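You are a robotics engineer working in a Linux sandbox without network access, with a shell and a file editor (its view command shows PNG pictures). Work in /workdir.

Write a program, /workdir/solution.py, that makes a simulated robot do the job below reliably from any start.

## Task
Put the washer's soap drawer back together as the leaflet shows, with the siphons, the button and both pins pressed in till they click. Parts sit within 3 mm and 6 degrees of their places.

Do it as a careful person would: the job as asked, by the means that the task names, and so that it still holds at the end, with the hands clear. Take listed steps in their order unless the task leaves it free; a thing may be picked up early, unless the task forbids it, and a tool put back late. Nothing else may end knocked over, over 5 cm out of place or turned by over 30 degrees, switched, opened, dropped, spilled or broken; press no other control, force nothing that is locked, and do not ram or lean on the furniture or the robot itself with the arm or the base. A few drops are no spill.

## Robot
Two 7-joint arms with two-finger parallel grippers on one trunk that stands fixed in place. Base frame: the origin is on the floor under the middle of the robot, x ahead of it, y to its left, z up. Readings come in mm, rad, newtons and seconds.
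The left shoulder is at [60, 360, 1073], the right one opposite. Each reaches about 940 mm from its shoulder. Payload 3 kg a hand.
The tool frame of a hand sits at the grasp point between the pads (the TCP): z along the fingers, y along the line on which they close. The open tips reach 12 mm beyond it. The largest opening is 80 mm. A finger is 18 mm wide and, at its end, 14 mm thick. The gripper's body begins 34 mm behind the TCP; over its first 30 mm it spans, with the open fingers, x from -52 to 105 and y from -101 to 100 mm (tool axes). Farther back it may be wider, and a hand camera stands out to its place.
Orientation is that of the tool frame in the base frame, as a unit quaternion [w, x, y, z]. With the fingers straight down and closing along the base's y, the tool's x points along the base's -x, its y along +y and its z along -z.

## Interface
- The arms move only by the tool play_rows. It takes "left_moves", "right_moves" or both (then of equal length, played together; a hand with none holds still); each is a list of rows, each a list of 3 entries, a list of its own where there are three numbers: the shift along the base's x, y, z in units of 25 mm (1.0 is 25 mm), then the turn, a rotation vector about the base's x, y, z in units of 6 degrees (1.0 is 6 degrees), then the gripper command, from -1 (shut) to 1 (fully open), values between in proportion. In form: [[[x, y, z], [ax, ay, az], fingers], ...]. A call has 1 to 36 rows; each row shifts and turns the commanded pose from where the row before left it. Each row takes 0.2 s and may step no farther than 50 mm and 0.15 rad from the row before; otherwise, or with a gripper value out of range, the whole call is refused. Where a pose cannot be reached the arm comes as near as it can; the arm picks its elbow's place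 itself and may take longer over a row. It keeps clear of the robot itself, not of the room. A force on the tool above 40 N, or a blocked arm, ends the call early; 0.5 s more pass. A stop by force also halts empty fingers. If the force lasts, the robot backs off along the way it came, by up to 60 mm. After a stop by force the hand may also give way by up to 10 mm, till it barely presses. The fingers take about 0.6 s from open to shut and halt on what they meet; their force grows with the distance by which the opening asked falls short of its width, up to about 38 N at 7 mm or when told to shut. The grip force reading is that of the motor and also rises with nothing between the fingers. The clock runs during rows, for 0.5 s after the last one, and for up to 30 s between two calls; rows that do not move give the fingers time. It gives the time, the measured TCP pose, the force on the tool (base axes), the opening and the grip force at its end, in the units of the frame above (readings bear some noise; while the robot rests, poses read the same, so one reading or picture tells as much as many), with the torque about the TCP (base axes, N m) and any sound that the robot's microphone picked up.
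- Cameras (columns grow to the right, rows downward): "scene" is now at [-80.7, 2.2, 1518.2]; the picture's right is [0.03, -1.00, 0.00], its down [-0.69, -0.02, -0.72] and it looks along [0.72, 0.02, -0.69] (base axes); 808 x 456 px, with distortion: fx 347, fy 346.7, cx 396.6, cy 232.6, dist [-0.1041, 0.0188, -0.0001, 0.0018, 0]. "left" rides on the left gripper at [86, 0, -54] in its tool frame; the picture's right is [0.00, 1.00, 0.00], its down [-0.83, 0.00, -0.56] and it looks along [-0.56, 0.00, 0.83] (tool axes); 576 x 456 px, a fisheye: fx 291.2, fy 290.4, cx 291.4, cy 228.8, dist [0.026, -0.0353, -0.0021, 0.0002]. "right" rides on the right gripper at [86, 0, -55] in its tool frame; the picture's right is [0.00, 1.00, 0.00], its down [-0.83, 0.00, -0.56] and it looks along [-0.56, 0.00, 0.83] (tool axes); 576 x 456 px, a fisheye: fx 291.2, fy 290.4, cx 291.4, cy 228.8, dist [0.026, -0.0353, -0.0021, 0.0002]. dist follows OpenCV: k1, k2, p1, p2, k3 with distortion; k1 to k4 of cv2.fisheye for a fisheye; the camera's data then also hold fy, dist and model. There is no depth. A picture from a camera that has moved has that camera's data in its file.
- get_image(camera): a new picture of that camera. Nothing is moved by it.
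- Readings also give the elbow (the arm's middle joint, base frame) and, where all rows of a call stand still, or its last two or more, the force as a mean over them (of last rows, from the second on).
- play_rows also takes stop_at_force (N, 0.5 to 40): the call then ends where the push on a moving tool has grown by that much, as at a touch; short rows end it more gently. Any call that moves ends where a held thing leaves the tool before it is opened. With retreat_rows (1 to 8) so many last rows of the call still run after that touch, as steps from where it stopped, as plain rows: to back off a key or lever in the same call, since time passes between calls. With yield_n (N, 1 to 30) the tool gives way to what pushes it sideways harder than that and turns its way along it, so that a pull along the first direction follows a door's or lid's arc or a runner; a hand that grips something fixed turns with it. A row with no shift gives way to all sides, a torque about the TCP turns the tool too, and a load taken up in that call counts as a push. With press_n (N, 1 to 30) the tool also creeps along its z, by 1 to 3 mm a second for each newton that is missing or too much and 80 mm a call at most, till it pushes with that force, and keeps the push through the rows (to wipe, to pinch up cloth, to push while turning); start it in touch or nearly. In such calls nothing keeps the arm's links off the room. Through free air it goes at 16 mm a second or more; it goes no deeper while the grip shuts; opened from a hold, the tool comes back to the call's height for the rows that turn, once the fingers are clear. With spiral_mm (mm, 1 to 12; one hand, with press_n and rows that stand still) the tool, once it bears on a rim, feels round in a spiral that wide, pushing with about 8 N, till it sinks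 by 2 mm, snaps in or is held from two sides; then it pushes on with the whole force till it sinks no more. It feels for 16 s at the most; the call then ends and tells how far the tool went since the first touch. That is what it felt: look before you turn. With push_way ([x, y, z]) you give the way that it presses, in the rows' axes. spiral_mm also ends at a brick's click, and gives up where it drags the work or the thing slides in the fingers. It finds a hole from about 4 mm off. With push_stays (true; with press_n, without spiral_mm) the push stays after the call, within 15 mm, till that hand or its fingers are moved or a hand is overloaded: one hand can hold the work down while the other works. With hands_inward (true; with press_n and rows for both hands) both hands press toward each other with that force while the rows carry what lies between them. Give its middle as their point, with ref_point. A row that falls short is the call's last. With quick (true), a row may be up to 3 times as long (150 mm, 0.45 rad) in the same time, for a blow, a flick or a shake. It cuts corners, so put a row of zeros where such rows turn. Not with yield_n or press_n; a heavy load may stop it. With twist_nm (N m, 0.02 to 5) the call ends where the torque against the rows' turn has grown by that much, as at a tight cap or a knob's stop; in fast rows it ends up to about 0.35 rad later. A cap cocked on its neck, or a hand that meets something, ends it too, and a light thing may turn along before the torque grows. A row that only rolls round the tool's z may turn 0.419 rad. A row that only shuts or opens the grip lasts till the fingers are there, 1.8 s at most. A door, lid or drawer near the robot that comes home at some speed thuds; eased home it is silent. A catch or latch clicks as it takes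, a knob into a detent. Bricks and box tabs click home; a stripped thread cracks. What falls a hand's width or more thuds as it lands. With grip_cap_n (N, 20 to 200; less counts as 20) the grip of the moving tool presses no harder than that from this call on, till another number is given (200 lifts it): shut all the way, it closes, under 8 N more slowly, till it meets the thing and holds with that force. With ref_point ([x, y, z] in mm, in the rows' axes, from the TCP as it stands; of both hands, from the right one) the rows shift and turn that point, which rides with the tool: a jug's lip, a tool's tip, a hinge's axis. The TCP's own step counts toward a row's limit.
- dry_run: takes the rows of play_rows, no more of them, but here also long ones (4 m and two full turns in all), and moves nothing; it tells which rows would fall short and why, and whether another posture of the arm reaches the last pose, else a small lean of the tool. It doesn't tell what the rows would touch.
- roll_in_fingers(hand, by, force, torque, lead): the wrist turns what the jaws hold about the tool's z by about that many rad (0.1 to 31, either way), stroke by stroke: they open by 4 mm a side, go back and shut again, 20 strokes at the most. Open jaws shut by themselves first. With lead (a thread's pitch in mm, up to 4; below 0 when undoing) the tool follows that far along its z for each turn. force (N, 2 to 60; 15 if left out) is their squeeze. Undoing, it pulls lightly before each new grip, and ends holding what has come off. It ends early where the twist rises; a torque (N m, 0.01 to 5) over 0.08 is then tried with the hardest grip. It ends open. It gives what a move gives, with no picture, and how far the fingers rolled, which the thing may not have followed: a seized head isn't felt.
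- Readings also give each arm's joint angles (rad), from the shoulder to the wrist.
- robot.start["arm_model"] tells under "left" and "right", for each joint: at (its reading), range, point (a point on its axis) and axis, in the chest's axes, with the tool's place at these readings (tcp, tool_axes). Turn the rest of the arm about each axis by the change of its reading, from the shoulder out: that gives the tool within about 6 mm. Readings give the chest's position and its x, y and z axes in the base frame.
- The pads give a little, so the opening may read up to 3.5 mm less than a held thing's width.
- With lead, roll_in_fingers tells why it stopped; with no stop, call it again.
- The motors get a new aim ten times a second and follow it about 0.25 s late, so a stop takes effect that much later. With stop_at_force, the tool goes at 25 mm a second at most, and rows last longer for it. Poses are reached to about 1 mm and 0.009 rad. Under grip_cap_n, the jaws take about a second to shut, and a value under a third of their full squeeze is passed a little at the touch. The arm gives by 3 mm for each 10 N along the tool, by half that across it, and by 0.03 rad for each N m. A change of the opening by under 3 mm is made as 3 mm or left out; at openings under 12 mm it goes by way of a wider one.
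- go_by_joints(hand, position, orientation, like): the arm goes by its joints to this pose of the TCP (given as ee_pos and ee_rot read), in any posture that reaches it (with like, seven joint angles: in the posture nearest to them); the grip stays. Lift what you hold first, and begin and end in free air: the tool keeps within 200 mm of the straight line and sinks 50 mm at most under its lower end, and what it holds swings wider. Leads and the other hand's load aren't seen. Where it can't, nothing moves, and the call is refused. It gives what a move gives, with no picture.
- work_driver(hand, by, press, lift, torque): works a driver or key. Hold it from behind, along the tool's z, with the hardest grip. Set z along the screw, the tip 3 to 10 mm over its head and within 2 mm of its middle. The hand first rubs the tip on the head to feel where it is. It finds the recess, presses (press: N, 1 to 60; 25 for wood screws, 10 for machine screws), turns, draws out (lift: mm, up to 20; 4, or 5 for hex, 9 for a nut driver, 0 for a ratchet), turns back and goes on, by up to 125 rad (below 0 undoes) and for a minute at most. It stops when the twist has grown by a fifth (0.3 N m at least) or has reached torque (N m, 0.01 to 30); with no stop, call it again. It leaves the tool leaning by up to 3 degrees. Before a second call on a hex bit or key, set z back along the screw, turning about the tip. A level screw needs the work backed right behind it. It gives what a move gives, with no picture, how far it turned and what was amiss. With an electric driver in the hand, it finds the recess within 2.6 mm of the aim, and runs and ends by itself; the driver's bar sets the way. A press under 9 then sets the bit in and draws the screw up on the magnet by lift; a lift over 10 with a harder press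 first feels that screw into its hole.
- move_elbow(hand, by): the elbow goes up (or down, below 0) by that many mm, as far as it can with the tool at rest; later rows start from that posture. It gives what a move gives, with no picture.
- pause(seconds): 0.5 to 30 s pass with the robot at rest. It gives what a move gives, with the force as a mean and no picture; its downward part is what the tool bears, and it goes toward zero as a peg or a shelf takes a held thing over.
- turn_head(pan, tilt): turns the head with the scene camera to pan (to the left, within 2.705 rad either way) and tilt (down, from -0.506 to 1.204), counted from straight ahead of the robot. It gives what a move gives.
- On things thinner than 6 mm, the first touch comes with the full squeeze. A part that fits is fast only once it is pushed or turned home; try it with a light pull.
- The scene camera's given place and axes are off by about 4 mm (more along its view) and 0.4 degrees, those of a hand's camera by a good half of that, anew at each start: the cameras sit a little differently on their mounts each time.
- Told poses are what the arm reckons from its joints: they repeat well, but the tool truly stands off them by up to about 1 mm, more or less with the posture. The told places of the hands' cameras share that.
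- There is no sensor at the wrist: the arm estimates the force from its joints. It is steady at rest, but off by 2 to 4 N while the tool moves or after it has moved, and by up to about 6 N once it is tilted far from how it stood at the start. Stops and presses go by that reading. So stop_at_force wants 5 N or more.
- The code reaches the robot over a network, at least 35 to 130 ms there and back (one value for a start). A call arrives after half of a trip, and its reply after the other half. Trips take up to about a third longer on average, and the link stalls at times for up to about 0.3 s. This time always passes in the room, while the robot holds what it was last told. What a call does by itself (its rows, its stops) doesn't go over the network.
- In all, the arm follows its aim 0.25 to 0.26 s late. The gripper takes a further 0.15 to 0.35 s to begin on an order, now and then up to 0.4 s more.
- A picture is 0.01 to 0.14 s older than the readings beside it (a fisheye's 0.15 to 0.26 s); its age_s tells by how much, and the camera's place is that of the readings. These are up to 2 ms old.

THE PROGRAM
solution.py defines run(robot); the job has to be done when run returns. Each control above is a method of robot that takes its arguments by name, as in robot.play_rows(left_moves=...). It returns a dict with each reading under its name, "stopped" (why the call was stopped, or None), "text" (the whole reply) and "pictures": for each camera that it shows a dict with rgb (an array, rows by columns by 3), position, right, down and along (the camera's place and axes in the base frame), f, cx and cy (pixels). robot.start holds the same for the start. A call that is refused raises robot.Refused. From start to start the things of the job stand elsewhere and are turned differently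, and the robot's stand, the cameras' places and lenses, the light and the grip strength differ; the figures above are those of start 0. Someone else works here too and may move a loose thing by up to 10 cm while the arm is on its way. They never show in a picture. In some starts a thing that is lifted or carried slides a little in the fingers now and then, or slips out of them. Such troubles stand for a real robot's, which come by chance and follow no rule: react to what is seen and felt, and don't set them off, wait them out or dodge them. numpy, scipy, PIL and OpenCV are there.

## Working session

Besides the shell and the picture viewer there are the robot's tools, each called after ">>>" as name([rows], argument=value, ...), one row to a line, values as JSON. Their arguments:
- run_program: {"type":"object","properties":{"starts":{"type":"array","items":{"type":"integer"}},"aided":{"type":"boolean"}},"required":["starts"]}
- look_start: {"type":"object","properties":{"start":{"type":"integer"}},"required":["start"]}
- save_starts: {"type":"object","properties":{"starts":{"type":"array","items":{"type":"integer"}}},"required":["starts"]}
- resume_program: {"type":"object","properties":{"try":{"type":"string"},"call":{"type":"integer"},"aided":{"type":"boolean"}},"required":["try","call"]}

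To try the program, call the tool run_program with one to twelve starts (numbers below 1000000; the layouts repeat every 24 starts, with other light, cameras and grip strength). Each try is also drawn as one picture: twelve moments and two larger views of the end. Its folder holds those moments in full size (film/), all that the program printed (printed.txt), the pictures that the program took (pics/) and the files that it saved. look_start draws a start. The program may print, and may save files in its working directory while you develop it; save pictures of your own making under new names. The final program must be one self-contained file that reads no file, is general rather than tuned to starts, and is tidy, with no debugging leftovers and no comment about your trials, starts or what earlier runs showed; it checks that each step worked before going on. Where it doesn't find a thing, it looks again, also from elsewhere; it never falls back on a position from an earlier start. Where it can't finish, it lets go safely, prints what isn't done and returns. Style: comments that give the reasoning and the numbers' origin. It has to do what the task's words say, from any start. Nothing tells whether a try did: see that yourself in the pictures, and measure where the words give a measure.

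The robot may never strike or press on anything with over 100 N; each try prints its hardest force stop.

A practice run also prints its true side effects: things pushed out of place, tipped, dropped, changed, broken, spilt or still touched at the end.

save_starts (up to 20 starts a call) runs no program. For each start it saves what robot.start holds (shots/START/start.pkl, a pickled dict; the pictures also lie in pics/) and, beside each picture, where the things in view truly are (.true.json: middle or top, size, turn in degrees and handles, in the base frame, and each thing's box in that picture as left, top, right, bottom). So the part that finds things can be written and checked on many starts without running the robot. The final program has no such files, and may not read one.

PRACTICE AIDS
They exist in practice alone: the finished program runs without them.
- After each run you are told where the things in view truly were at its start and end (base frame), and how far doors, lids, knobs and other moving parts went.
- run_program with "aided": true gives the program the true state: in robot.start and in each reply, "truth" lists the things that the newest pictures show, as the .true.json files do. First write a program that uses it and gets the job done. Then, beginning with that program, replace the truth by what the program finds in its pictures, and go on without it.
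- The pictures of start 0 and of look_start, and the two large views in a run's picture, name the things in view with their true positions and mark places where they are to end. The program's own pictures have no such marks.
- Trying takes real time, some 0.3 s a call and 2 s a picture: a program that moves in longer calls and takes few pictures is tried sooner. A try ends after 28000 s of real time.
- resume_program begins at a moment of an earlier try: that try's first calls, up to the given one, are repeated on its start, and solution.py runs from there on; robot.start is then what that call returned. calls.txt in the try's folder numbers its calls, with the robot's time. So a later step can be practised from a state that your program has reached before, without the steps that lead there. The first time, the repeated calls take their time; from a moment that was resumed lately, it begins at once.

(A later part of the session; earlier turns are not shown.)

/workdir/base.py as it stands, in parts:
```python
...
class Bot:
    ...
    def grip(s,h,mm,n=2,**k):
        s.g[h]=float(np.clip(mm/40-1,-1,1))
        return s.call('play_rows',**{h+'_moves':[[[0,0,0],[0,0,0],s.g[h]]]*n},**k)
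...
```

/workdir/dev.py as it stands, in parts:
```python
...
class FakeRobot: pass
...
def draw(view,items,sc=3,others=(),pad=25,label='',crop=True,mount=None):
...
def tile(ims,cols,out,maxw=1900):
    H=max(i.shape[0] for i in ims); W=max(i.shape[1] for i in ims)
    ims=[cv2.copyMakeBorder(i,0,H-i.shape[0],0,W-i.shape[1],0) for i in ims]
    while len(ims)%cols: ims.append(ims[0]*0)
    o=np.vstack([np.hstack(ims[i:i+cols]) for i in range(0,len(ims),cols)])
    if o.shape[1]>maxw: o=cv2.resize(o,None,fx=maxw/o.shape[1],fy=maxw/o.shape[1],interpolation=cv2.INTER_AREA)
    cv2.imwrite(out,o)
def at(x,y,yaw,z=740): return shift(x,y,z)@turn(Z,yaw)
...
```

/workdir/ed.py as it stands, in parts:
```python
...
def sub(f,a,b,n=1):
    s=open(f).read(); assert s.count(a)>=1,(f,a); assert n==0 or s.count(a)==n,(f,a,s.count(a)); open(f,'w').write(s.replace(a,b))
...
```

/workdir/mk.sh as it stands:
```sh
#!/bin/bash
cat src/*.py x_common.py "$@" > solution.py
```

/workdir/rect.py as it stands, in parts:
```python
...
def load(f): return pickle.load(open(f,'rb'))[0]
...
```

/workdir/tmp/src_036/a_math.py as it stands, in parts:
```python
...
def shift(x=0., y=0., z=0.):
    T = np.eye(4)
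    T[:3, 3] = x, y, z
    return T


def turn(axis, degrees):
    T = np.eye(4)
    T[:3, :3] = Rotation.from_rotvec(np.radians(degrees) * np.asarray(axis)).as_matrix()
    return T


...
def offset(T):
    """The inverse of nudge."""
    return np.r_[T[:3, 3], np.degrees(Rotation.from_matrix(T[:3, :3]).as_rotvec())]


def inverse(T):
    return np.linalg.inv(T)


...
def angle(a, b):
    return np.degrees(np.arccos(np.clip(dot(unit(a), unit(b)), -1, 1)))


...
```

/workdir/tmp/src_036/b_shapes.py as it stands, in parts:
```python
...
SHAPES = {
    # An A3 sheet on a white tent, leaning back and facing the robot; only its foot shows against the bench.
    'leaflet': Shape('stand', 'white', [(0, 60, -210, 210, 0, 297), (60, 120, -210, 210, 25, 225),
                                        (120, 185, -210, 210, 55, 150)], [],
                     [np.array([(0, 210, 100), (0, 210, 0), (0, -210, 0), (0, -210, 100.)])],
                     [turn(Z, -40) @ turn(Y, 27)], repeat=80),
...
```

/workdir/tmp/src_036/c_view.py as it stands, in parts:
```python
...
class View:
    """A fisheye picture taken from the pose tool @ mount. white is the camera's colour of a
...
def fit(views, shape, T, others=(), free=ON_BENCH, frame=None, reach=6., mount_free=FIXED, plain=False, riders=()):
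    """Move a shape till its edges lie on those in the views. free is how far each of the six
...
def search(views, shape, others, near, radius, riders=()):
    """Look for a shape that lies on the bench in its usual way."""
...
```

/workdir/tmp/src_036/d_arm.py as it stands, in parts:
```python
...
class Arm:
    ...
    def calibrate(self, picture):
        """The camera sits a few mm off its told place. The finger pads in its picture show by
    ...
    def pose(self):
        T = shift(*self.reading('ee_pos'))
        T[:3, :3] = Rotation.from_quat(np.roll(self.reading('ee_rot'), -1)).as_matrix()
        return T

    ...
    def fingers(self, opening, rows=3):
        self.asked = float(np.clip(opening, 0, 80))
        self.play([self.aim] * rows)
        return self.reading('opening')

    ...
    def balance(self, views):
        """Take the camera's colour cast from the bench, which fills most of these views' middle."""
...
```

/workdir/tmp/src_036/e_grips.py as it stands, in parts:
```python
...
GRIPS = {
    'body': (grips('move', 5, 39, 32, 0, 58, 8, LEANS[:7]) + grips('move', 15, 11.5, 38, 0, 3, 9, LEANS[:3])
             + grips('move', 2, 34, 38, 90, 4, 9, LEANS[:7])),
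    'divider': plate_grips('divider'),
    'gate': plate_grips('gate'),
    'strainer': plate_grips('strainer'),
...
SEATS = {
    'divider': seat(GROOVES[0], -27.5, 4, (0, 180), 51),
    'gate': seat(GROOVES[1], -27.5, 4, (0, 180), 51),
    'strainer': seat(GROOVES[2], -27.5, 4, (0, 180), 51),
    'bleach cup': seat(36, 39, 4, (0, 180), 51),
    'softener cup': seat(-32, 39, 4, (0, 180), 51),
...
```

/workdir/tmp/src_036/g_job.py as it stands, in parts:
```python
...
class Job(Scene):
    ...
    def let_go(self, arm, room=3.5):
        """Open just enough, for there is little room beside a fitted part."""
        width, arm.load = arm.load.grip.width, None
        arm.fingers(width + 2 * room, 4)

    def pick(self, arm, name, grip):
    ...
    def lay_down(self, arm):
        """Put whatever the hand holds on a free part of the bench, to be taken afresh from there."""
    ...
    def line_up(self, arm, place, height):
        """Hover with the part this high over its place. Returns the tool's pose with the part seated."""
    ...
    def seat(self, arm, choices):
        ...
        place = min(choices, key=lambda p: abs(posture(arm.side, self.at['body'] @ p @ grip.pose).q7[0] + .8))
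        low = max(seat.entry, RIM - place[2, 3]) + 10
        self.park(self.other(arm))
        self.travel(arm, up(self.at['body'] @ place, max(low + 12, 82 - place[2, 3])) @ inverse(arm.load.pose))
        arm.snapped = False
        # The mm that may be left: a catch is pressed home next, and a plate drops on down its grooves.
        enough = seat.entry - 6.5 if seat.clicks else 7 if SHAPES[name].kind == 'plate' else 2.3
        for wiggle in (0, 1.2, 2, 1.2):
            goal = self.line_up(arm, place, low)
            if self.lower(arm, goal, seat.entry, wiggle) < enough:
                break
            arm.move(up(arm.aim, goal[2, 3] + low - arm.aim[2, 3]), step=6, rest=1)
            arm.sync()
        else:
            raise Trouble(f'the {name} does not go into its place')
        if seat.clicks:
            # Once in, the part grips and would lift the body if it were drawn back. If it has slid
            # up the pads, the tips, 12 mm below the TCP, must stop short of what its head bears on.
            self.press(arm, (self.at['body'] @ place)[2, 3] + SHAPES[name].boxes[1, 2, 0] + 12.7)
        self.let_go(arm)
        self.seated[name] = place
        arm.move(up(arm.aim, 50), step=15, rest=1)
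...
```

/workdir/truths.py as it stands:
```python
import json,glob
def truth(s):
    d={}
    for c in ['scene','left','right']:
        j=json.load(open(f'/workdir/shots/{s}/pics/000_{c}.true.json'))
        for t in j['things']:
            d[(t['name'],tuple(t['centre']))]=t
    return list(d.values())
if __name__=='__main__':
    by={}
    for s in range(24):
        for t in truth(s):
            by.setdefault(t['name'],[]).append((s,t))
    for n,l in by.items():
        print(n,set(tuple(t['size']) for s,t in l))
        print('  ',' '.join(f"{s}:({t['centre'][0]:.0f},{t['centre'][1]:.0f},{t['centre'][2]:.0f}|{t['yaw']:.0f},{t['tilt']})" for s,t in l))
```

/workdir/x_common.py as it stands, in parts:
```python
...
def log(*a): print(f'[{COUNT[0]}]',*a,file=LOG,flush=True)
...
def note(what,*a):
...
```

```bash
cd /workdir && cat runs/037_start134/pics/137_left.json; python - <<'E'
import json
for t in json.load(open('shots/134/pics/000_scene.true.json')):
    if isinstance(t,dict) and 'body' in t['name']: print(t)
E
cat > t61.py <<'E'
from dev import *
st=pickle.load(open('shots/134/start.pkl','rb')); r=FakeRobot(); r.start=st
A=Arm(r,dict(st),'left'); p=st['pictures']['left']
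def told(p):
    T=shift(*p['position']); T[:3,:3]=Rotation.from_matrix(np.array([p[k] for k in('right','down','along')]).T).as_matrix(); return T
m0=inverse(A.pose)@told(p); A.calibrate(p); print('mount corr',offset(inverse(m0)@A.mount), 'in tool', (A.mount-m0)[:3,3])
def V(n,op):
    j=json.load(open(f'runs/037_start134/pics/{n:03d}_left.json')); q=dict(p); q.update(j); q['rgb']=cv2.imread(f'runs/037_start134/pics/{n:03d}_left.png')[:,:,::-1]
    return View(q,told(q)@inverse(m0),A.mount,op,A.white)
A.balance([V(n,80) for n in(5,7,10,12)])
body=at(524,65,26)@shift(-3.5)
rid=[(SHAPES[n],SEATS[n].poses[0]) for n in('divider','gate','strainer','bleach cup')]
g=GRIPS['softener cup'][0]
ims=[]
for n,name,pitch in[(114,'bleach cup',0),(116,'bleach cup',0),(137,'softener cup',0),(139,'softener cup',0),(145,'softener cup',25),(148,'softener cup',25),(154,'softener cup',25),(157,'softener cup',38),(165,'softener cup',38)]:
    v=V(n,8.7); sh=SHAPES[name]
    c=max((fit([v],sh,v.tool@turn(Y,s*pitch)@inverse(g.pose),free=(3,0,5,.1,6,5) if pitch else (.1,0,3,.1,.1,5),frame=v.tool,reach=4,plain=True) for s in(1,-1)),key=lambda f:f.share)
    c2=fit([v],sh,c.pose,free=(3,0,5,.1,6,5),frame=v.tool,reach=2,plain=True)
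    b=fit([v],SHAPES['body'],body,[(sh.boxes,c.pose)],(30,30,.1,0,0,30),reach=6,riders=rid[:3+(n>120)])
    b=fit([v],SHAPES['body'],b.pose,[(sh.boxes,c.pose)],(30,30,1,0,0,30),reach=1.5,riders=rid[:3+(n>120)])
    print(n,'body',offset(inverse(at(524,65,26)@shift(-3.5))@b.pose),f'{b.share:.2f}','cup in tool',offset(inverse(v.tool)@c.pose@g.pose),f'{c.share:.2f}',offset(inverse(v.tool)@c2.pose@g.pose),f'{c2.share:.2f}')
    print('    cup in seat',offset(inverse(b.pose@SEATS[name].poses[0])@c.pose),offset(inverse(b.pose@SEATS[name].poses[1])@c.pose))
    if n in(139,145,148,157): ims.append(draw(v,[(sh,c.pose),(SHAPES['body'],b.pose)],2,label=str(n)))
    body=b.pose
tile(ims,2,'tmp/a.png')
E
python t61.py
```

```text
{"position": [441.7, 162.9, 913.7], "right": [0.9008, 0.4343, -0.0034], "down": [0.3618, -0.7459, 0.5593], "along": [0.2403, -0.505, -0.829], "f": 291.2, "cx": 291.4, "cy": 228.8, "fy": 290.4, "dist": [0.026, -0.0353, -0.0021, 0.0002], "model": "fisheye", "age_s": 0.172}mount corr [-0.64 -0.57 -4.33 -0.   -0.   -0.03] in tool [ 2.91 -0.63 -3.26]
114 body [ 3.83  1.65  0.37  0.    0.   -0.03] 0.91 cup in tool [-0.2   0.   -0.79  0.02 -0.04 -0.24] 0.82 [-1.35 -0.    0.17  0.    0.48  0.42] 0.89
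    cup in seat [ -1.02  -1.04  78.33  -0.2    0.57 179.98] [ 1.02  1.04 78.33  0.36  0.13 -0.02]
116 body [ 3.66  0.97 -0.03  0.    0.   -0.11] 0.93 cup in tool [-0.18  0.   -0.73 -0.01 -0.03 -0.24] 0.87 [-1.27 -0.   -0.14 -0.03  0.99 -0.24] 0.90
    cup in seat [  -0.27    0.95   61.89    0.52    0.27 -179.92] [ 0.27 -0.95 61.89 -0.17  0.33  0.08]
137 body [ 3.77  1.32  0.28  0.    0.   -0.08] 1.00 cup in tool [ 0.02 -0.   -0.25  0.01  0.04  0.31] 0.83 [-0.04 -0.   -0.43  0.03  0.8  -0.24] 0.89
    cup in seat [ -0.53  -0.48  77.77   0.31  -0.4  179.58] [ 0.53  0.48 77.77 -0.26 -0.2  -0.42]
139 body [ 3.97  1.31  0.4   0.    0.   -0.12] 0.96 cup in tool [ 0.01 -0.   -0.11 -0.03  0.03  0.28] 0.79 [-0.12 -0.   -0.19 -0.04  1.07 -0.38] 0.84
    cup in seat [  -0.08   -0.19   61.27    0.43    0.02 -179.84] [ 0.08  0.19 61.27 -0.01  0.27  0.16]
145 body [ 3.03  8.2   0.35  0.    0.   -2.4 ] 0.99 cup in tool [-2.93  0.   -1.32 -0.32 27.71  1.48] 0.74 [-3.23 -0.01 -0.36 -0.32 30.99  1.75] 0.89
    cup in seat [  -0.38    7.34   67.05   -0.65   43.08 -173.63] [  0.38  -7.34  67.05 -27.87  -0.42   1.12]
148 body [ 2.31  8.18 -0.32  0.    0.   -2.5 ] 0.96 cup in tool [-2.75  0.   -1.55 -0.28 27.38  1.29] 0.81 [-2.74  0.   -1.57 -0.27 27.4   1.28] 0.82
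    cup in seat [   0.77    0.31   60.84   -0.01    0.84 -179.42] [-0.77 -0.31 60.84 -0.54 -0.01  0.58]
154 body [ 1.76 10.75 -0.21  0.    0.   -3.04] 0.99 cup in tool [-3.32  0.   -3.27 -0.18 18.76  0.82] 0.52 [-3.53  0.01 -2.91 -0.16 18.17  0.73] 0.52
    cup in seat [   1.88   -7.89   63.87    0.09  -12.33 -178.54] [-1.88  7.89 63.87  7.9   0.06  1.04]
157 body [ 1.67 10.88 -0.37  0.    0.   -3.06] 0.91 cup in tool [-3.46  0.    1.59 -0.67 44.35  2.07] 0.69 [-3.59  0.    1.81 -0.6  44.41  1.99] 0.67
    cup in seat [   0.2     1.76   58.71    1.05    6.85 -179.73] [-0.2  -1.76 58.71 -4.37  0.67  0.14]
165 body [ 1.   12.02  0.1   0.    0.   -3.56] 0.91 cup in tool [-3.42  0.    0.76 -0.53 42.54  1.65] 0.62 [-3.53 -0.    1.61 -0.5  43.98  1.74] 0.67
    cup in seat [   0.17    0.29   59.06    0.72    4.37 -179.09] [-0.17 -0.29 59.06 -2.8   0.46  0.85]
```

```bash
cd /workdir && cat xa.py x7.py && ./mk.sh xa.py x7.py
```

```text
DROPS=[]; SEED=0
_run=run; _install=Job.install
def install(job,n):
    Arm.busy=lambda a: job.other(a).load is not None
    checkpoint(job,n)
    try: _install(job,n)
    except Exception: log('FAILED',traceback.format_exc()[-300:]); raise
Job.install=install
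def run(robot):
    seed=int(sum(robot.start['left_ee_pos'])*10)+SEED
    if DROPS: inject(np.random.default_rng(seed).permutation(DROPS)[:NDROP],seed)
    _run(Counting(robot))
```

>>> run_program(starts=[134])

```text
start 134: the program ran to its end; ended at 743 s after 394 calls; force stops 0; side effects: none; picture: runs/039_start134/film.png
truly, at the start (base frame, mm): soap drawer body middle [524.0, 65.0, 772.0], turned 26.0 degrees; strainer middle [708.0, 343.0, 778.0], turned -105.0 degrees; gel gate middle [695.0, 295.0, 779.0], turned -105.0 degrees; prewash divider middle [721.0, 391.0, 778.0], turned -105.0 degrees; softener cup middle [718.0, -11.0, 762.0], turned 122.0 degrees; bleach cup middle [482.0, 377.0, 762.0], turned -117.0 degrees; cup cover middle [693.0, -217.0, 749.0], turned -11.0 degrees; drawer front middle [410.0, -149.0, 775.0], turned 1.0 degrees; softener siphon middle [695.0, -434.0, 751.0], turned 179.0 degrees; bleach siphon middle [556.0, -423.0, 751.0], turned -169.0 degrees; release button middle [856.0, -284.0, 751.0], turned -26.0 degrees; locking pin middle [769.0, -343.0, 748.0], turned -110.0 degrees; locking pin middle [549.0, -98.0, 748.0], turned -40.0 degrees; pin holder middle [630.0, -350.0, 752.0], turned -90.0 degrees; draining block middle [708.0, 343.0, 751.0], turned -105.0 degrees
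truly, at the end (base frame, mm): soap drawer body middle [525.0, 66.0, 772.0], turned 26.0 degrees; strainer middle [451.0, 0.0, 776.0], turned 26.0 degrees; gel gate middle [511.0, 29.0, 777.0], turned 26.0 degrees; prewash divider middle [565.0, 56.0, 777.0], turned 26.0 degrees; softener cup middle [476.0, 85.0, 766.0], turned -154.0 degrees; bleach cup middle [537.0, 116.0, 766.0], turned -154.0 degrees; cup cover middle [507.0, 100.0, 804.0], turned 26.0 degrees; drawer front middle [630.0, 117.0, 775.0], turned 26.0 degrees; softener siphon middle [476.0, 85.0, 781.0], turned -152.0 degrees; bleach siphon middle [537.0, 116.0, 781.0], turned -153.0 degrees; release button middle [416.0, 56.0, 794.0], turned 130.0 degrees; locking pin middle [635.0, 73.0, 796.0], turned 124.0 degrees; locking pin middle [598.0, 149.0, 796.0], turned 126.0 degrees; pin holder middle [630.0, -350.0, 752.0], turned -90.0 degrees
All parts were fitted.
```

```bash
cd /workdir && sed -n '/checkpoint bleach cup/,/checkpoint bleach siphon/p' runs/039_start134/log.txt | cut -c1-200
cat > t62.py <<'E'
import glob,re,collections,numpy as np
np.set_printoptions(precision=2,suppress=True)
rows=collections.defaultdict(list)
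for f in sorted(glob.glob('runs/0[23]*/log.txt')):
    if int(f[5:8])<27: continue
    name=None; k=0
    for l in open(f):
        m=re.search(r'== checkpoint (.*)',l)
        if m: name=m[1]; k=0
        m=re.search(r'\] down \[(.*?)\]',l)
        if m:
            v=np.array(m[1].split(),float)
            if k==0: first=v
            if k==1: rows[name].append(np.r_[first,v])
            k+=1
for n,v in rows.items():
    v=np.array(v); print(n,len(v),'above mean',v[:,:2].mean(0),'sd',v[:,:2].std(0),'max',np.abs(v[:,:2]).max(0),'| end mean',v[:,6:8].mean(0),'sd',v[:,6:8].std(0))
E
python t62.py
```

```text
[83] == checkpoint bleach cup
[84] travel left 828 0.4 0.5 [-1.   0.3  0.8  2.6 -0.5  0.4 -0.1]
[85] locate bleach cup v016 0.97 0.98/272 [ 0.8 -0.2 -0.1  0.   0.  -0.4]
[90] grasp bleach cup 8.9 10
[92] travel left 798 1.3 0.1 [-0.5  0.5  0.9  2.2 -0.7  0.7 -0.2]
[93] locate body v017 0.90 0.90/204 [ 0.6  0.4  0.1  0.   0.  -0. ]
[93] load bleach cup v018 0.92/232 [-0.1 -0.   0.9  0.  -0.  -0.1] 8.9
[95] locate body v019 0.93 0.93/230 [-0.2 -0.4  0.1  0.   0.  -0. ]
[95] load bleach cup v020 0.94/233 [-0.   0.   0.9 -0.  -0.  -0.3] 8.9
[97] down [-0.6 -0.4 54.3 -0.2 -0.1  0.3] F [ 1.1 -1.1  0.1] 8.9
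[100] down [ 0.2 -0.  -0.  -0.2 -0.1  0.1] F [ 0.5 -0.4  3.1] 8.9
[103] SEATED bleach cup true []
[103] == checkpoint softener cup
[104] travel left 838 0.9 0.1 [-0.   1.2  0.9  1.2 -0.9  1.2 -1.7]
[105] locate softener cup v021 0.91 0.95/271 [ 0.3  2.5 -0.1  0.   0.  -0.4]
[110] grasp softener cup 8.9 10
[112] travel left 848 0.8 0.3 [-0.5  0.5  1.   2.4 -0.7  0.6 -0.1]
[113] locate body v022 0.99 0.99/220 [-0.2  0.9 -0.5  0.   0.  -0. ]
[113] load softener cup v023 0.77/222 [-0.1  0.  -1.2  0.  -0.  -0.2] 8.9
[115] locate body v024 0.96 0.96/246 [ 0.3 -0.  -0.2  0.   0.  -0. ]
[115] load softener cup v025 0.75/225 [-0.1  0.  -1.2  0.  -0.  -0.5] 8.9
[117] down [-0.4  0.  53.7 -0.  -0.1  0.3] F [ 2.1  0.  -0.4] 8.9
[120] down [-0.3  0.4  0.7 -0.2 -0.1  0.3] F [-0.3 -0.1  5.1] 8.9
[123] SEATED softener cup true []
[123] == checkpoint bleach siphon
divider 69 above mean [-1.2  -0.06] sd [0.64 0.37] max [2.4 1. ] | end mean [-0.01  0.16] sd [0.38 0.32]
gate 68 above mean [-0.47 -0.01] sd [0.43 0.51] max [1.9 2.1] | end mean [-0.04  0.17] sd [0.31 0.37]
strainer 65 above mean [ 0.02 -0.08] sd [0.65 0.37] max [1.7 1. ] | end mean [-0.11  0.13] sd [0.33 0.37]
bleach cup 67 above mean [-0.04 -0.  ] sd [0.5  0.32] max [1.8 0.9] | end mean [-0.3   0.01] sd [0.35 0.4 ]
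softener cup 67 above mean [-0.11  0.11] sd [0.44 0.32] max [1.8 0.8] | end mean [-0.32  0.09] sd [0.36 0.4 ]
bleach siphon 67 above mean [-0.11 -0.01] sd [0.29 0.35] max [0.8 0.9] | end mean [-0.38 -0.09] sd [0.26 0.44]
softener siphon 67 above mean [-0.09  0.  ] sd [0.4  0.33] max [1.  0.7] | end mean [-0.38  0.03] sd [0.35 0.44]
cover 67 above mean [0.1  0.02] sd [0.58 0.35] max [2.6 0.9] | end mean [-0.28  0.02] sd [0.34 0.46]
button 66 above mean [ 0.02 -0.05] sd [0.38 0.39] max [1.1 0.9] | end mean [-0.12  0.26] sd [0.36 0.44]
front 64 above mean [-0.51 -0.07] sd [6.97 0.5 ] max [26.7  1.4] | end mean [-0.83 -0.  ] sd [6.02 0.45]
first pin 64 above mean [-0.07  0.02] sd [0.38 0.32] max [1.3 0.8] | end mean [-0.05  0.14] sd [0.37 0.47]
second pin 64 above mean [-0.07 -0.07] sd [0.4  0.32] max [2. 1.] | end mean [-0.08  0.12] sd [0.42 0.38]
```

```bash
cd /workdir && cat ed.py && grep -n "def angle\|def twisted" -A3 src/a_math.py && python - <<'E'
from ed import *
sub(G,'''        """Open just enough, for there is little room beside a fitted part."""
        width, arm.load = arm.load.grip.width, None
        arm.fingers(width + 2 * room, 4)
''','''        """Open just enough, for there is little room beside a fitted part, and less inside a cup."""
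        (name, grip, _), arm.load = arm.load, None
        inside = SHAPES[name].kind == 'cup' and grip.use == 'seat'
        arm.fingers(grip.width + 2 * (2.5 if inside else room), 4)
''')
sub(G,'''            goal = self.line_up(arm, place, low)
            if self.lower(''','''            goal = self.line_up(arm, place, low)
            if SHAPES[name].kind == 'cup' and angle(goal[:3, 2], -Z) > 15:
                # It has swung on the rim. Past 30 degrees the fingers would jam in it as they open.
                note('TROUBLE', 'swung', angle(goal[:3, 2], -Z))
                return self.lay_down(arm)
            if self.lower(''')
E
cat > xe.py <<'E'
DROPS=[]; SEED=0
_lower=Job.lower; OFF={'bleach cup':2.5,'softener cup':-2.5}
def lower(job,arm,goal,entry,wiggle):
    d=OFF.pop(arm.load.name,0)
    if d: log('INJECT off',d)
    return _lower(job,arm,goal@shift(x=d),entry,wiggle)
Job.lower=lower
for k in list(SEATS)[5:]: del SEATS[k]
E
./mk.sh xe.py x7.py
```

```text
A,B,C,S,D,E,F,G=['/workdir/src/'+x for x in 'a_math.py b_shapes.py c_view.py c_wiew_seek.py d_arm.py e_grips.py f_plan.py g_job.py'.split()]
def sub(f,a,b,n=1):
    s=open(f).read(); assert s.count(a)>=1,(f,a); assert n==0 or s.count(a)==n,(f,a,s.count(a)); open(f,'w').write(s.replace(a,b))
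def span(f,a,b,new):
    "replace from a up to (not including) b"
    s=open(f).read(); i=s.index(a); j=s.index(b,i) if b else len(s); open(f,'w').write(s[:i]+new+s[j:])
68:def angle(a, b):
69-    return np.degrees(np.arccos(np.clip(dot(unit(a), unit(b)), -1, 1)))
70-
71-
--
76:def twisted(A, B):
77-    return np.linalg.norm(offset(inverse(A) @ B)[3:])
78-
79-
```

>>> run_program(starts=[134,128,131,122])

```text
start 134: the program ran to its end; ended at 348 s after 173 calls; force stops 0; side effects: none; picture: runs/040_start134/film.png
truly, at the start (base frame, mm): soap drawer body middle [524.0, 65.0, 772.0], turned 26.0 degrees; strainer middle [708.0, 343.0, 778.0], turned -105.0 degrees; gel gate middle [695.0, 295.0, 779.0], turned -105.0 degrees; prewash divider middle [721.0, 391.0, 778.0], turned -105.0 degrees; softener cup middle [718.0, -11.0, 762.0], turned 122.0 degrees; bleach cup middle [482.0, 377.0, 762.0], turned -117.0 degrees; cup cover middle [693.0, -217.0, 749.0], turned -11.0 degrees; drawer front middle [410.0, -149.0, 775.0], turned 1.0 degrees; softener siphon middle [695.0, -434.0, 751.0], turned 179.0 degrees; bleach siphon middle [556.0, -423.0, 751.0], turned -169.0 degrees; release button middle [856.0, -284.0, 751.0], turned -26.0 degrees; locking pin middle [769.0, -343.0, 748.0], turned -110.0 degrees; locking pin middle [549.0, -98.0, 748.0], turned -40.0 degrees; pin holder middle [630.0, -350.0, 752.0], turned -90.0 degrees; draining block middle [708.0, 343.0, 751.0], turned -105.0 degrees
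truly, at the end (base frame, mm): soap drawer body middle [525.0, 72.0, 772.0], turned 28.0 degrees; strainer middle [453.0, 2.0, 776.0], turned 28.0 degrees; gel gate middle [512.0, 34.0, 777.0], turned 28.0 degrees; prewash divider middle [565.0, 63.0, 777.0], turned 28.0 degrees; softener cup middle [474.0, 89.0, 766.0], turned -152.0 degrees; bleach cup middle [534.0, 122.0, 766.0], turned 28.0 degrees; cup cover middle [693.0, -217.0, 749.0], turned -11.0 degrees; drawer front middle [410.0, -149.0, 775.0], turned 1.0 degrees; softener siphon middle [695.0, -434.0, 751.0], turned 179.0 degrees; bleach siphon middle [556.0, -423.0, 751.0], turned -169.0 degrees; release button middle [856.0, -284.0, 751.0], turned -26.0 degrees; locking pin middle [769.0, -343.0, 748.0], turned -110.0 degrees; locking pin middle [549.0, -98.0, 748.0], turned -40.0 degrees; pin holder middle [630.0, -350.0, 752.0], turned -90.0 degrees
All parts were fitted.

start 128: the program ran to its end; ended at 248 s after 136 calls; force stops 0; side effects: none; picture: runs/040_start128/film.png
truly, at the start (base frame, mm): soap drawer body middle [594.0, 128.0, 772.0], turned -174.0 degrees; strainer middle [724.0, 355.0, 778.0], turned -87.0 degrees; gel gate middle [726.0, 305.0, 779.0], turned -87.0 degrees; prewash divider middle [722.0, 405.0, 778.0], turned -87.0 degrees; softener cup middle [584.0, 319.0, 762.0], turned -64.0 degrees; bleach cup middle [491.0, 420.0, 762.0], turned -94.0 degrees; cup cover middle [812.0, 78.0, 749.0], turned -110.0 degrees; drawer front middle [852.0, -335.0, 775.0], turned 169.0 degrees; softener siphon middle [522.0, -12.0, 751.0], turned -85.0 degrees; bleach siphon middle [697.0, -71.0, 751.0], turned 162.0 degrees; release button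 middle [498.0, -304.0, 751.0], turned -100.0 degrees; locking pin middle [639.0, -408.0, 748.0], turned -88.0 degrees; locking pin middle [618.0, -161.0, 748.0], turned 109.0 degrees; draining block middle [724.0, 355.0, 751.0], turned -87.0 degrees; pin holder middle [680.0, -350.0, 752.0], turned -90.0 degrees
truly, at the end (base frame, mm): soap drawer body middle [595.0, 127.0, 772.0], turned -174.0 degrees; strainer middle [687.0, 164.0, 776.0], turned -174.0 degrees; gel gate middle [620.0, 157.0, 777.0], turned -175.0 degrees; prewash divider middle [561.0, 150.0, 777.0], turned -175.0 degrees; softener cup middle [634.0, 91.0, 766.0], turned 6.0 degrees; bleach cup middle [566.0, 85.0, 766.0], turned 6.0 degrees; cup cover middle [812.0, 78.0, 749.0], turned -110.0 degrees; drawer front middle [852.0, -335.0, 775.0], turned 169.0 degrees; softener siphon middle [522.0, -12.0, 751.0], turned -85.0 degrees; bleach siphon middle [697.0, -71.0, 751.0], turned 162.0 degrees; release button middle [498.0, -304.0, 751.0], turned -100.0 degrees; locking pin middle [639.0, -408.0, 748.0], turned -88.0 degrees; locking pin middle [618.0, -161.0, 748.0], turned 109.0 degrees; pin holder middle [680.0, -350.0, 752.0], turned -90.0 degrees
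All parts were fitted.

start 131: the program ran to its end; ended at 388 s after 195 calls; force stops 0; side effects: none; picture: runs/040_start131/film.png
truly, at the start (base frame, mm): soap drawer body middle [588.0, 143.0, 772.0], turned 79.0 degrees; strainer middle [660.0, 383.0, 778.0], turned -69.0 degrees; gel gate middle [678.0, 337.0, 779.0], turned -69.0 degrees; prewash divider middle [642.0, 430.0, 778.0], turned -69.0 degrees; softener cup middle [782.0, 213.0, 762.0], turned 98.0 degrees; bleach cup middle [642.0, 559.0, 762.0], turned -89.0 degrees; cup cover middle [484.0, 485.0, 749.0], turned 68.0 degrees; drawer front middle [618.0, -335.0, 775.0], turned 98.0 degrees; softener siphon middle [789.0, -87.0, 751.0], turned -106.0 degrees; bleach siphon middle [442.0, 167.0, 751.0], turned 131.0 degrees; release button middle [515.0, -116.0, 751.0], turned 12.0 degrees; locking pin middle [745.0, -30.0, 748.0], turned -102.0 degrees; locking pin middle [541.0, -237.0, 748.0], turned 149.0 degrees; draining block middle [660.0, 383.0, 751.0], turned -69.0 degrees; pin holder middle [680.0, -250.0, 752.0], turned -90.0 degrees
truly, at the end (base frame, mm): soap drawer body middle [587.0, 143.0, 772.0], turned 79.0 degrees; strainer middle [596.0, 44.0, 776.0], turned -101.0 degrees; gel gate middle [609.0, 110.0, 777.0], turned -101.0 degrees; prewash divider middle [620.0, 169.0, 777.0], turned -101.0 degrees; softener cup middle [542.0, 116.0, 766.0], turned 79.0 degrees; bleach cup middle [555.0, 182.0, 766.0], turned -101.0 degrees; cup cover middle [484.0, 485.0, 749.0], turned 68.0 degrees; drawer front middle [618.0, -335.0, 775.0], turned 98.0 degrees; softener siphon middle [789.0, -87.0, 751.0], turned -106.0 degrees; bleach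 siphon middle [442.0, 167.0, 751.0], turned 131.0 degrees; release button middle [515.0, -116.0, 751.0], turned 12.0 degrees; locking pin middle [745.0, -30.0, 748.0], turned -102.0 degrees; locking pin middle [541.0, -237.0, 748.0], turned 149.0 degrees; draining block middle [660.0, 384.0, 751.0], turned -69.0 degrees
All parts were fitted.

start 122: the program ran to its end; ended at 306 s after 157 calls; force stops 0; side effects: none; picture: runs/040_start122/film.png
truly, at the start (base frame, mm): soap drawer body middle [721.0, 29.0, 772.0], turned 83.0 degrees; strainer middle [628.0, 300.0, 778.0], turned -88.0 degrees; gel gate middle [629.0, 250.0, 779.0], turned -88.0 degrees; prewash divider middle [626.0, 349.0, 778.0], turned -88.0 degrees; softener cup middle [530.0, 431.0, 762.0], turned -171.0 degrees; bleach cup middle [418.0, 239.0, 762.0], turned -157.0 degrees; cup cover middle [431.0, -117.0, 749.0], turned 62.0 degrees; drawer front middle [779.0, -198.0, 775.0], turned 178.0 degrees; softener siphon middle [510.0, -379.0, 751.0], turned 65.0 degrees; bleach siphon middle [595.0, -274.0, 751.0], turned 55.0 degrees; release button middle [438.0, -300.0, 751.0], turned -146.0 degrees; locking pin middle [655.0, -163.0, 748.0], turned -75.0 degrees; locking pin middle [541.0, -157.0, 748.0], turned -132.0 degrees; pin holder middle [630.0, -350.0, 752.0], turned -90.0 degrees; draining block middle [628.0, 300.0, 751.0], turned -88.0 degrees
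truly, at the end (base frame, mm): soap drawer body middle [647.0, 52.0, 772.0], turned 159.0 degrees; strainer middle [746.0, 43.0, 776.0], turned 159.0 degrees; gel gate middle [684.0, 67.0, 777.0], turned -21.0 degrees; prewash divider middle [628.0, 89.0, 777.0], turned 159.0 degrees; softener cup middle [666.0, 2.0, 766.0], turned -21.0 degrees; bleach cup middle [603.0, 27.0, 766.0], turned 158.0 degrees; cup cover middle [431.0, -117.0, 749.0], turned 62.0 degrees; drawer front middle [779.0, -198.0, 775.0], turned 178.0 degrees; softener siphon middle [510.0, -379.0, 751.0], turned 65.0 degrees; bleach siphon middle [595.0, -274.0, 751.0], turned 55.0 degrees; release button middle [438.0, -300.0, 751.0], turned -146.0 degrees; locking pin middle [655.0, -163.0, 748.0], turned -75.0 degrees; locking pin middle [541.0, -157.0, 748.0], turned -132.0 degrees; pin holder middle [630.0, -350.0, 752.0], turned -90.0 degrees; draining block middle [628.0, 299.0, 751.0], turned -88.0 degrees
All parts were fitted.
```

```bash
cd /workdir; for s in 134 128 131 122; do echo == $s; sed -n '/checkpoint bleach cup/,$p' runs/040_start$s/log.txt | grep -v "travel\|locate body\|checkpoint" | cut -c1-150; done
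```

```text
== 134
[85] locate bleach cup v016 0.97 0.97/269 [ 1.2 -0.6 -0.1  0.   0.  -0.9]
[90] grasp bleach cup 8.9 10
[93] load bleach cup v018 0.88/233 [-0.1  0.   0.8 -0.  -0.   0.2] 8.9
[95] load bleach cup v020 0.89/232 [-0.  -0.   0.7 -0.  -0.   0.1] 8.9
[95] INJECT off 2.5
[97] down [ 0.5  0.2 54.2 -0.1 -0.1  0.2] F [ 1.4  0.6 -1.4] 8.9
[98]    >> stopped in row 7 (left hand): felt
[98] down [ 0.6  0.4 49.7 -0.1 -0.1  0.2] F [ 0.9  0.7 -0.6] 8.9
[100] load bleach cup v022 0.77/233 [ 0.1  0.   1.5 -0.   0.1  0.5] 8.9
[100] miss [-2.7 -0.5 -0.1  0.1  0.  -0.6]
[102] load bleach cup v024 0.76/234 [ 0.  -0.   1.7  0.   0.1  0.4] 8.9
[104] down [ 0.1 -0.  53.8 -0.1 -0.1  0.1] F [ 0.6 -0.3 -0.4] 8.9
[106]    >> stopped in row 6 (left hand): felt
[106] down [-1.2  0.7 35.1 -0.3  0.1  0.1] F [ 1.4 -0.2 -0.2] 8.9
[108] load bleach cup v026 0.23/230 [ 0.   0.   3.7 -0.   0.  -1.9] 8.9
[108] load bleach cup v027 0.88/135 [-2.6  0.   0.3  0.2 29.3 -2. ] 8.9
[110] load bleach cup v029 0.92/173 [-0.   0.   0.2  0.   0.   0.2] 8.9
[110] TROUBLE swung 29.341680626393632
[112]    >> stopped in row 14 (left hand): felt
[122] AGAIN bleach cup v030 0.87 [510.3 281.4 762.4] tilt 0 in body [ 89.1 191.8  22.4] true []
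[122] unwind left 0 [-1.8  0.1  1.9  2.5 -0.2  0.7  1.9]
[126] locate bleach cup v034 0.99 0.99/271 [ 1.3  1.3 -0.  -0.   0.   0.4]
[131] grasp bleach cup 8.9 10
[134] load bleach cup v036 0.87/228 [-0.1  0.  -0.4  0.  -0.   0.9] 8.9
[136] load bleach cup v038 0.89/228 [-0.   0.  -0.7 -0.   0.   0. ] 8.9
[138] down [-0.2  0.4 54.1  0.1  0.2  0.1] F [ 0.9 -0.7 -0.8] 8.9
[141] down [-0.2  0.3 -0.3 -0.1  0.2  0.1] F [ 1.5 -0.2  2.1] 8.9
[144] SEATED bleach cup true []
[146] locate softener cup v039 0.91 0.95/268 [-0.3  2.  -0.   0.   0.  -0.3]
[151] grasp softener cup 8.9 10
[154] load softener cup v041 0.85/227 [-0.   0.  -0.8  0.   0.  -0.2] 8.9
[156] load softener cup v043 0.83/225 [-0.  -0.  -0.8  0.1  0.  -0.6] 8.9
[156] INJECT off -2.5
[158] down [ 0.1 -0.6 53.8 -0.  -0.1 -0.2] F [ 0.9 -1.  -1.9] 8.9
[161] down [-0.3 -0.2 -0.2 -0.  -0.1 -0.2] F [0.4 1.8 4.5] 8.9
[164] SEATED softener cup true []
[172] INSPECT divider:0.88/116 gate:0.90/136 strainer:0.95/117 bleach cup:0.78/164 softener cup:0.93/212
== 128
[82] locate bleach cup v016 0.93 0.96/279 [ 1.   2.4 -0.1  0.   0.  -0.4]
[87] grasp bleach cup 8.7 10
[90] load bleach cup v018 0.42/244 [-0.1 -0.   1.1 -0.  -0.   1.1] 8.7
[90] load bleach cup v019 0.90/231 [-2.7 -0.   1.6  0.   0.9  0.4] 8.7
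[92] load bleach cup v021 0.83/232 [ 0.  -0.   0.1  0.   0.  -0.2] 8.7
[92] INJECT off 2.5
[94] down [-0.8  0.1 54.7  0.  -0.1 -0. ] F [-0.6 -0.8  1. ] 8.7
[95]    >> stopped in row 7 (left hand): felt
[95] down [-1.6  0.4 49.7  0.  -0.1 -0. ] F [-1.  -1.   0.9] 8.7
[97] load bleach cup v023 0.63/231 [ 0.  -0.   0.2  0.   0.1 -2.2] 8.7
[97] load bleach cup v024 0.80/229 [-0.2 -0.  -0.1  0.   2.6  0. ] 8.7
[97] miss [-2.2  0.2  0.6 -0.  -2.5 -0.1]
[99] load bleach cup v026 0.80/229 [-0.   0.   0.1 -0.  -0.  -0.1] 8.7
[101] down [-2.9 -0.2 53.7 -0.2  0.1 -0. ] F [-1.5 -0.2 -0.3] 8.7
[104] down [-0.4 -0.1  0.4 -0.2  0.1 -0. ] F [-0.8 -1.   0.5] 8.7
[107] SEATED bleach cup true []
[109] locate softener cup v027 0.85 0.91/277 [ 1.2  1.8 -0.1  0.   0.   0.5]
[114] grasp softener cup 8.7 10
[117] load softener cup v029 0.80/244 [-0.2  0.  -0.1 -0.  -0.1  0.6] 8.7
[119] load softener cup v031 0.79/244 [-0.2  0.   0.  -0.1 -0.1  0.6] 8.7
[119] INJECT off -2.5
[121] down [ 0.2  0.8 53.8  0.3  0.1 -0.4] F [0.  0.2 0. ] 8.7
[124] down [ 0.1  0.5  0.8  0.2  0.  -0.2] F [-1.3  0.3  4.5] 8.7
[127] SEATED softener cup true []
[135] INSPECT divider:0.94/124 gate:0.99/135 strainer:0.91/122 bleach cup:0.95/234 softener cup:0.94/183
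== 131
[139] locate bleach cup v027 0.94 0.97/268 [ 0.5 -1.1 -0.1  0.   0.  -0.3]
[144] grasp bleach cup 9.0 10
[147] load bleach cup v029 0.90/224 [-0.2  0.   0.1 -0.  -0.1 -0.2] 9.0
[149] load bleach cup v031 0.92/221 [-0.1  0.   0.   0.  -0.1 -0.4] 9.0
[149] INJECT off 2.5
[151] down [ 0.5 -0.3 54.1 -0.1  0.4  0. ] F [-0.8 -0.1  0.8] 9.0
[152]    >> stopped in row 7 (left hand): felt
[152] down [ 0.2 -0.3 50.6 -0.1  0.4  0. ] F [-1.3  0.1  0.3] 9.0
[154] load bleach cup v033 0.75/222 [-0.   0.   0.5 -0.   0.1  0.2] 9.0
[154] miss [-2.5  0.3  0.   0.1 -0.5 -0.5]
[156] load bleach cup v035 0.71/222 [-0.   0.   0.6 -0.   0.1  0.2] 9.0
[158] down [-0.2  0.1 54.  -0.4  0.2  0.1] F [-0.2  0.1  1.6] 9.0
[161] down [-0.7  0.7  0.3 -0.3  0.1  0. ] F [-0.6 -1.   2.1] 9.0
[164] SEATED bleach cup true []
[166] locate softener cup v036 0.80 0.88/260 [-0.2 -1.4 -0.1  0.   0.   0.2]
[171] grasp softener cup 9.0 10
[174] load softener cup v038 0.81/221 [-0.2 -0.  -0.3 -0.  -0.1 -0.1] 9.0
[176] load softener cup v040 0.68/221 [-0.1 -0.  -0.2  0.  -0.  -0.3] 9.0
[176] load softener cup v041 0.97/216 [-2.2  0.   0.9  0.1  0.9 -0.5] 9.0
[176] miss [ 2.7 -0.2 -0.5 -0.1 -1.   0.3]
[178] load softener cup v043 0.94/215 [ 0.  -0.  -0.1  0.   0.   0.1] 9.0
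[178] INJECT off -2.5
[180] down [-0.4  0.3 54.1  0.2 -0.1 -0.2] F [-0.3 -0.6  0.2] 9.0
[183] down [ 0.1 -0.1 -0.   0.2  0.  -0.2] F [-0.7  0.3  4.5] 9.0
[186] SEATED softener cup true []
[194] INSPECT divider:0.99/180 gate:0.96/166 strainer:0.95/125 bleach cup:0.87/168 softener cup:0.98/201
== 122
[97] locate bleach cup v018 0.93 0.95/282 [ 3.3  0.4  0.   0.   0.  -0.2]
[102] grasp bleach cup 9.0 10
[103] unwind right 0 [-1.6 -1.   2.5  1.5  0.7  0.9 -1.3]
[107] load bleach cup v020 0.76/239 [ 0.   0.  -1.3 -0.   0.  -0.6] 9.0
[109] load bleach cup v022 0.80/237 [ 0.1  0.  -1.5  0.   0.1 -0.6] 9.0
[109] INJECT off 2.5
[111] down [-0.2 -0.2 53.4  0.2  0.2  0. ] F [-0.5 -0.6 -0.2] 9.0
[112]    >> stopped in row 7 (right hand): felt
[112] down [-0.6  0.3 50.7  0.1 -0.2  0. ] F [ 0.3 -1.3  1.1] 9.0
[114] load bleach cup v024 0.72/238 [ 0.1  0.  -1.3  0.   0.1 -1. ] 9.0
[114] miss [-2.  -0.4 -0.1 -0.   0.3  0.3]
[116] load bleach cup v026 0.69/237 [ 0.1 -0.  -1.4  0.1  0.1 -1.3] 9.0
[116] load bleach cup v027 0.86/235 [ 0.  -0.  -1.6  0.   2.3 -0.5] 9.0
[116] miss [-0.2  0.2  0.2 -0.3 -2.4 -0.7]
[118] load bleach cup v029 0.86/234 [ 0.   0.   0.  -0.   0.   0.1] 9.0
[120] down [-2.4 -0.1 53.5  0.1  0.1 -0.2] F [-0.1 -1.   0.9] 9.0
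[123] down [-0.1 -0.3  0.5  0.1  0.1 -0.2] F [0.9 0.1 4.2] 9.0
[126] SEATED bleach cup true []
[129] locate softener cup v030 0.89 0.90/280 [ 2.3  0.2 -0.1  0.   0.   0.4]
[134] grasp softener cup 8.7 10
[138] load softener cup v032 0.42/240 [-0.1 -0.   1.4  0.  -0.  -0.1] 8.7
[138] load softener cup v033 0.78/232 [-2.  -0.   1.7 -0.   1.2 -0. ] 8.7
[140] load softener cup v035 0.61/233 [ 0.  -0.   0.1  0.   0.  -0.1] 8.7
[140] INJECT off -2.5
[142] down [-0.8 -0.2 53.8 -0.2  0.1  0.2] F [-0.1  1.   1.3] 8.7
[145] down [-0.2 -0.3 -0.2 -0.1  0.2  0.2] F [-0.3  1.3  3.8] 8.7
[148] SEATED softener cup true []
[156] INSPECT divider:0.93/120 gate:0.95/133 strainer:0.86/123 bleach cup:0.97/139 softener cup:0.97/145
```

```bash
cd /workdir && cat > t63.py <<'E'
import glob,re,collections,numpy as np
np.set_printoptions(precision=2,suppress=True)
rows=collections.defaultdict(list)
for f in sorted(glob.glob('runs/0[23]*/log.txt')):
    if int(f[5:8])<27: continue
    name=None; k=0
    for l in open(f):
        m=re.search(r'== checkpoint (.*)',l)
        if m: name=m[1]; k=0
        m=re.search(r'\] down \[(.*?)\]',l)
        if m:
            v=np.array(m[1].split(),float)
            if k==0: first=v
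            if k==1: rows[name.split()[-1]].append((f[5:-8],first,v))
            k+=1
ent={'siphon':29,'pin':18.5,'button':16,'front':50,'cup':51,'strainer':51}
for n in ent:
    bad=[r for r in rows[n] if r[2][2]>ent[n]-6.5]; good=[r for r in rows[n] if r[2][2]<=ent[n]-6.5]
    g=np.array([r[1][:2] for r in good]); print(n,'good',len(g),'median',np.median(g,0),'5/95%',np.percentile(g,[5,95],axis=0).T.ravel())
    if n=='front': b=np.array([r[1][:2] for r in bad]); print('   bad',len(b),np.median(b,0),np.percentile(b,[5,95],axis=0).T.ravel()); print([(r[0],r[1][:3]) for r in rows[n] if abs(r[1][0])>3])
    else:
        for r in bad: print('   ',r[0],r[1][:2],r[2][:3])
E
python t63.py
```

```text
siphon good 126 median [-0.1  0. ] 5/95% [-0.8   0.38 -0.5   0.57]
    028_start54 [-0.7 -0.2] [-0.5 -0.3 33.2]
    028_start56 [-0.5 -0.1] [-0.3 -0.5 32.4]
    028_start64 [0.  0.4] [-0.8  0.5 31.4]
    030_start71 [0.  0.2] [-0.5  0.2 30.9]
    032_start83 [-0.1 -0.3] [-0.7 -0.3 32.2]
    032_start84 [-0.  -0.5] [ 0.5  0.  29.7]
    033_start95 [-0.1 -0. ] [-0.6 -0.1 31.9]
    036_start121 [-0.3  0.1] [-0.5 -0.2 30.2]
pin good 116 median [0. 0.] 5/95% [-0.72  0.5  -0.5   0.5 ]
    027_start51 [-0.3 -0.2] [-0.3 -0.1 19.8]
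    028_start55 [0.7 0.4] [ 0.1  0.7 20. ]
    028_start64 [-0.2 -0.1] [-0.3  0.3 19.4]
    030_start66 [-0.3 -0.6] [-0.1  0.2 20.8]
    030_start71 [-0.5  0.4] [-0.8  0.5 19.9]
    030_start72 [-0.4  0.4] [-0.2  0.6 20. ]
    032_start76 [-0.5 -0.7] [-0.7  0.1 19. ]
    032_start79 [-0.2  0.5] [-0.2  0.6 19.3]
    033_start93 [-0.7 -0.5] [-0.5 -0.5 20.4]
    033_start97 [-0.  0.] [-0.   0.7 18.9]
    036_start121 [-0.4 -0.1] [-0.   0.4 20.1]
    036_start126 [0.2 0.9] [ 0.5  0.2 14.5]
button good 65 median [ 0.1 -0.1] 5/95% [-0.6   0.5  -0.7   0.58]
    030_start72 [0.3 0.2] [ 0.   0.9 17.5]
front good 29 median [-0.3 -0.1] 5/95% [-1.26  6.06 -1.02  0.46]
   bad 35 [-0.2  0.1] [-26.26   5.42  -0.73   0.83]
[('027_start48', array([16.9,  0. , 50.2])), ('028_start55', array([-26.4,   0. ,  46.2])), ('030_start72', array([18.4, -0.2, 50.3])), ('032_start79', array([-26.7,   0.1,  45.6])), ('033_start103', array([-26.2,  -0.2,  46.4])), ('033_start96', array([16.9, -0.1, 50.2])), ('036_start120', array([ 9.7,  0.2, 52.3]))]
cup good 132 median [0.   0.05] 5/95% [-1.   0.5 -0.5  0.6]
    033_start103 [ 1.3 -0. ] [ 0.7  0.3 49.6]
    033_start98 [-0.3  0.4] [-1.2 -0.5 50.1]
strainer good 64 median [-0.1  -0.05] 5/95% [-0.89  1.08 -0.68  0.5 ]
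    033_start103 [-0.4  0.1] [ 0.2  0.3 48.6]
```

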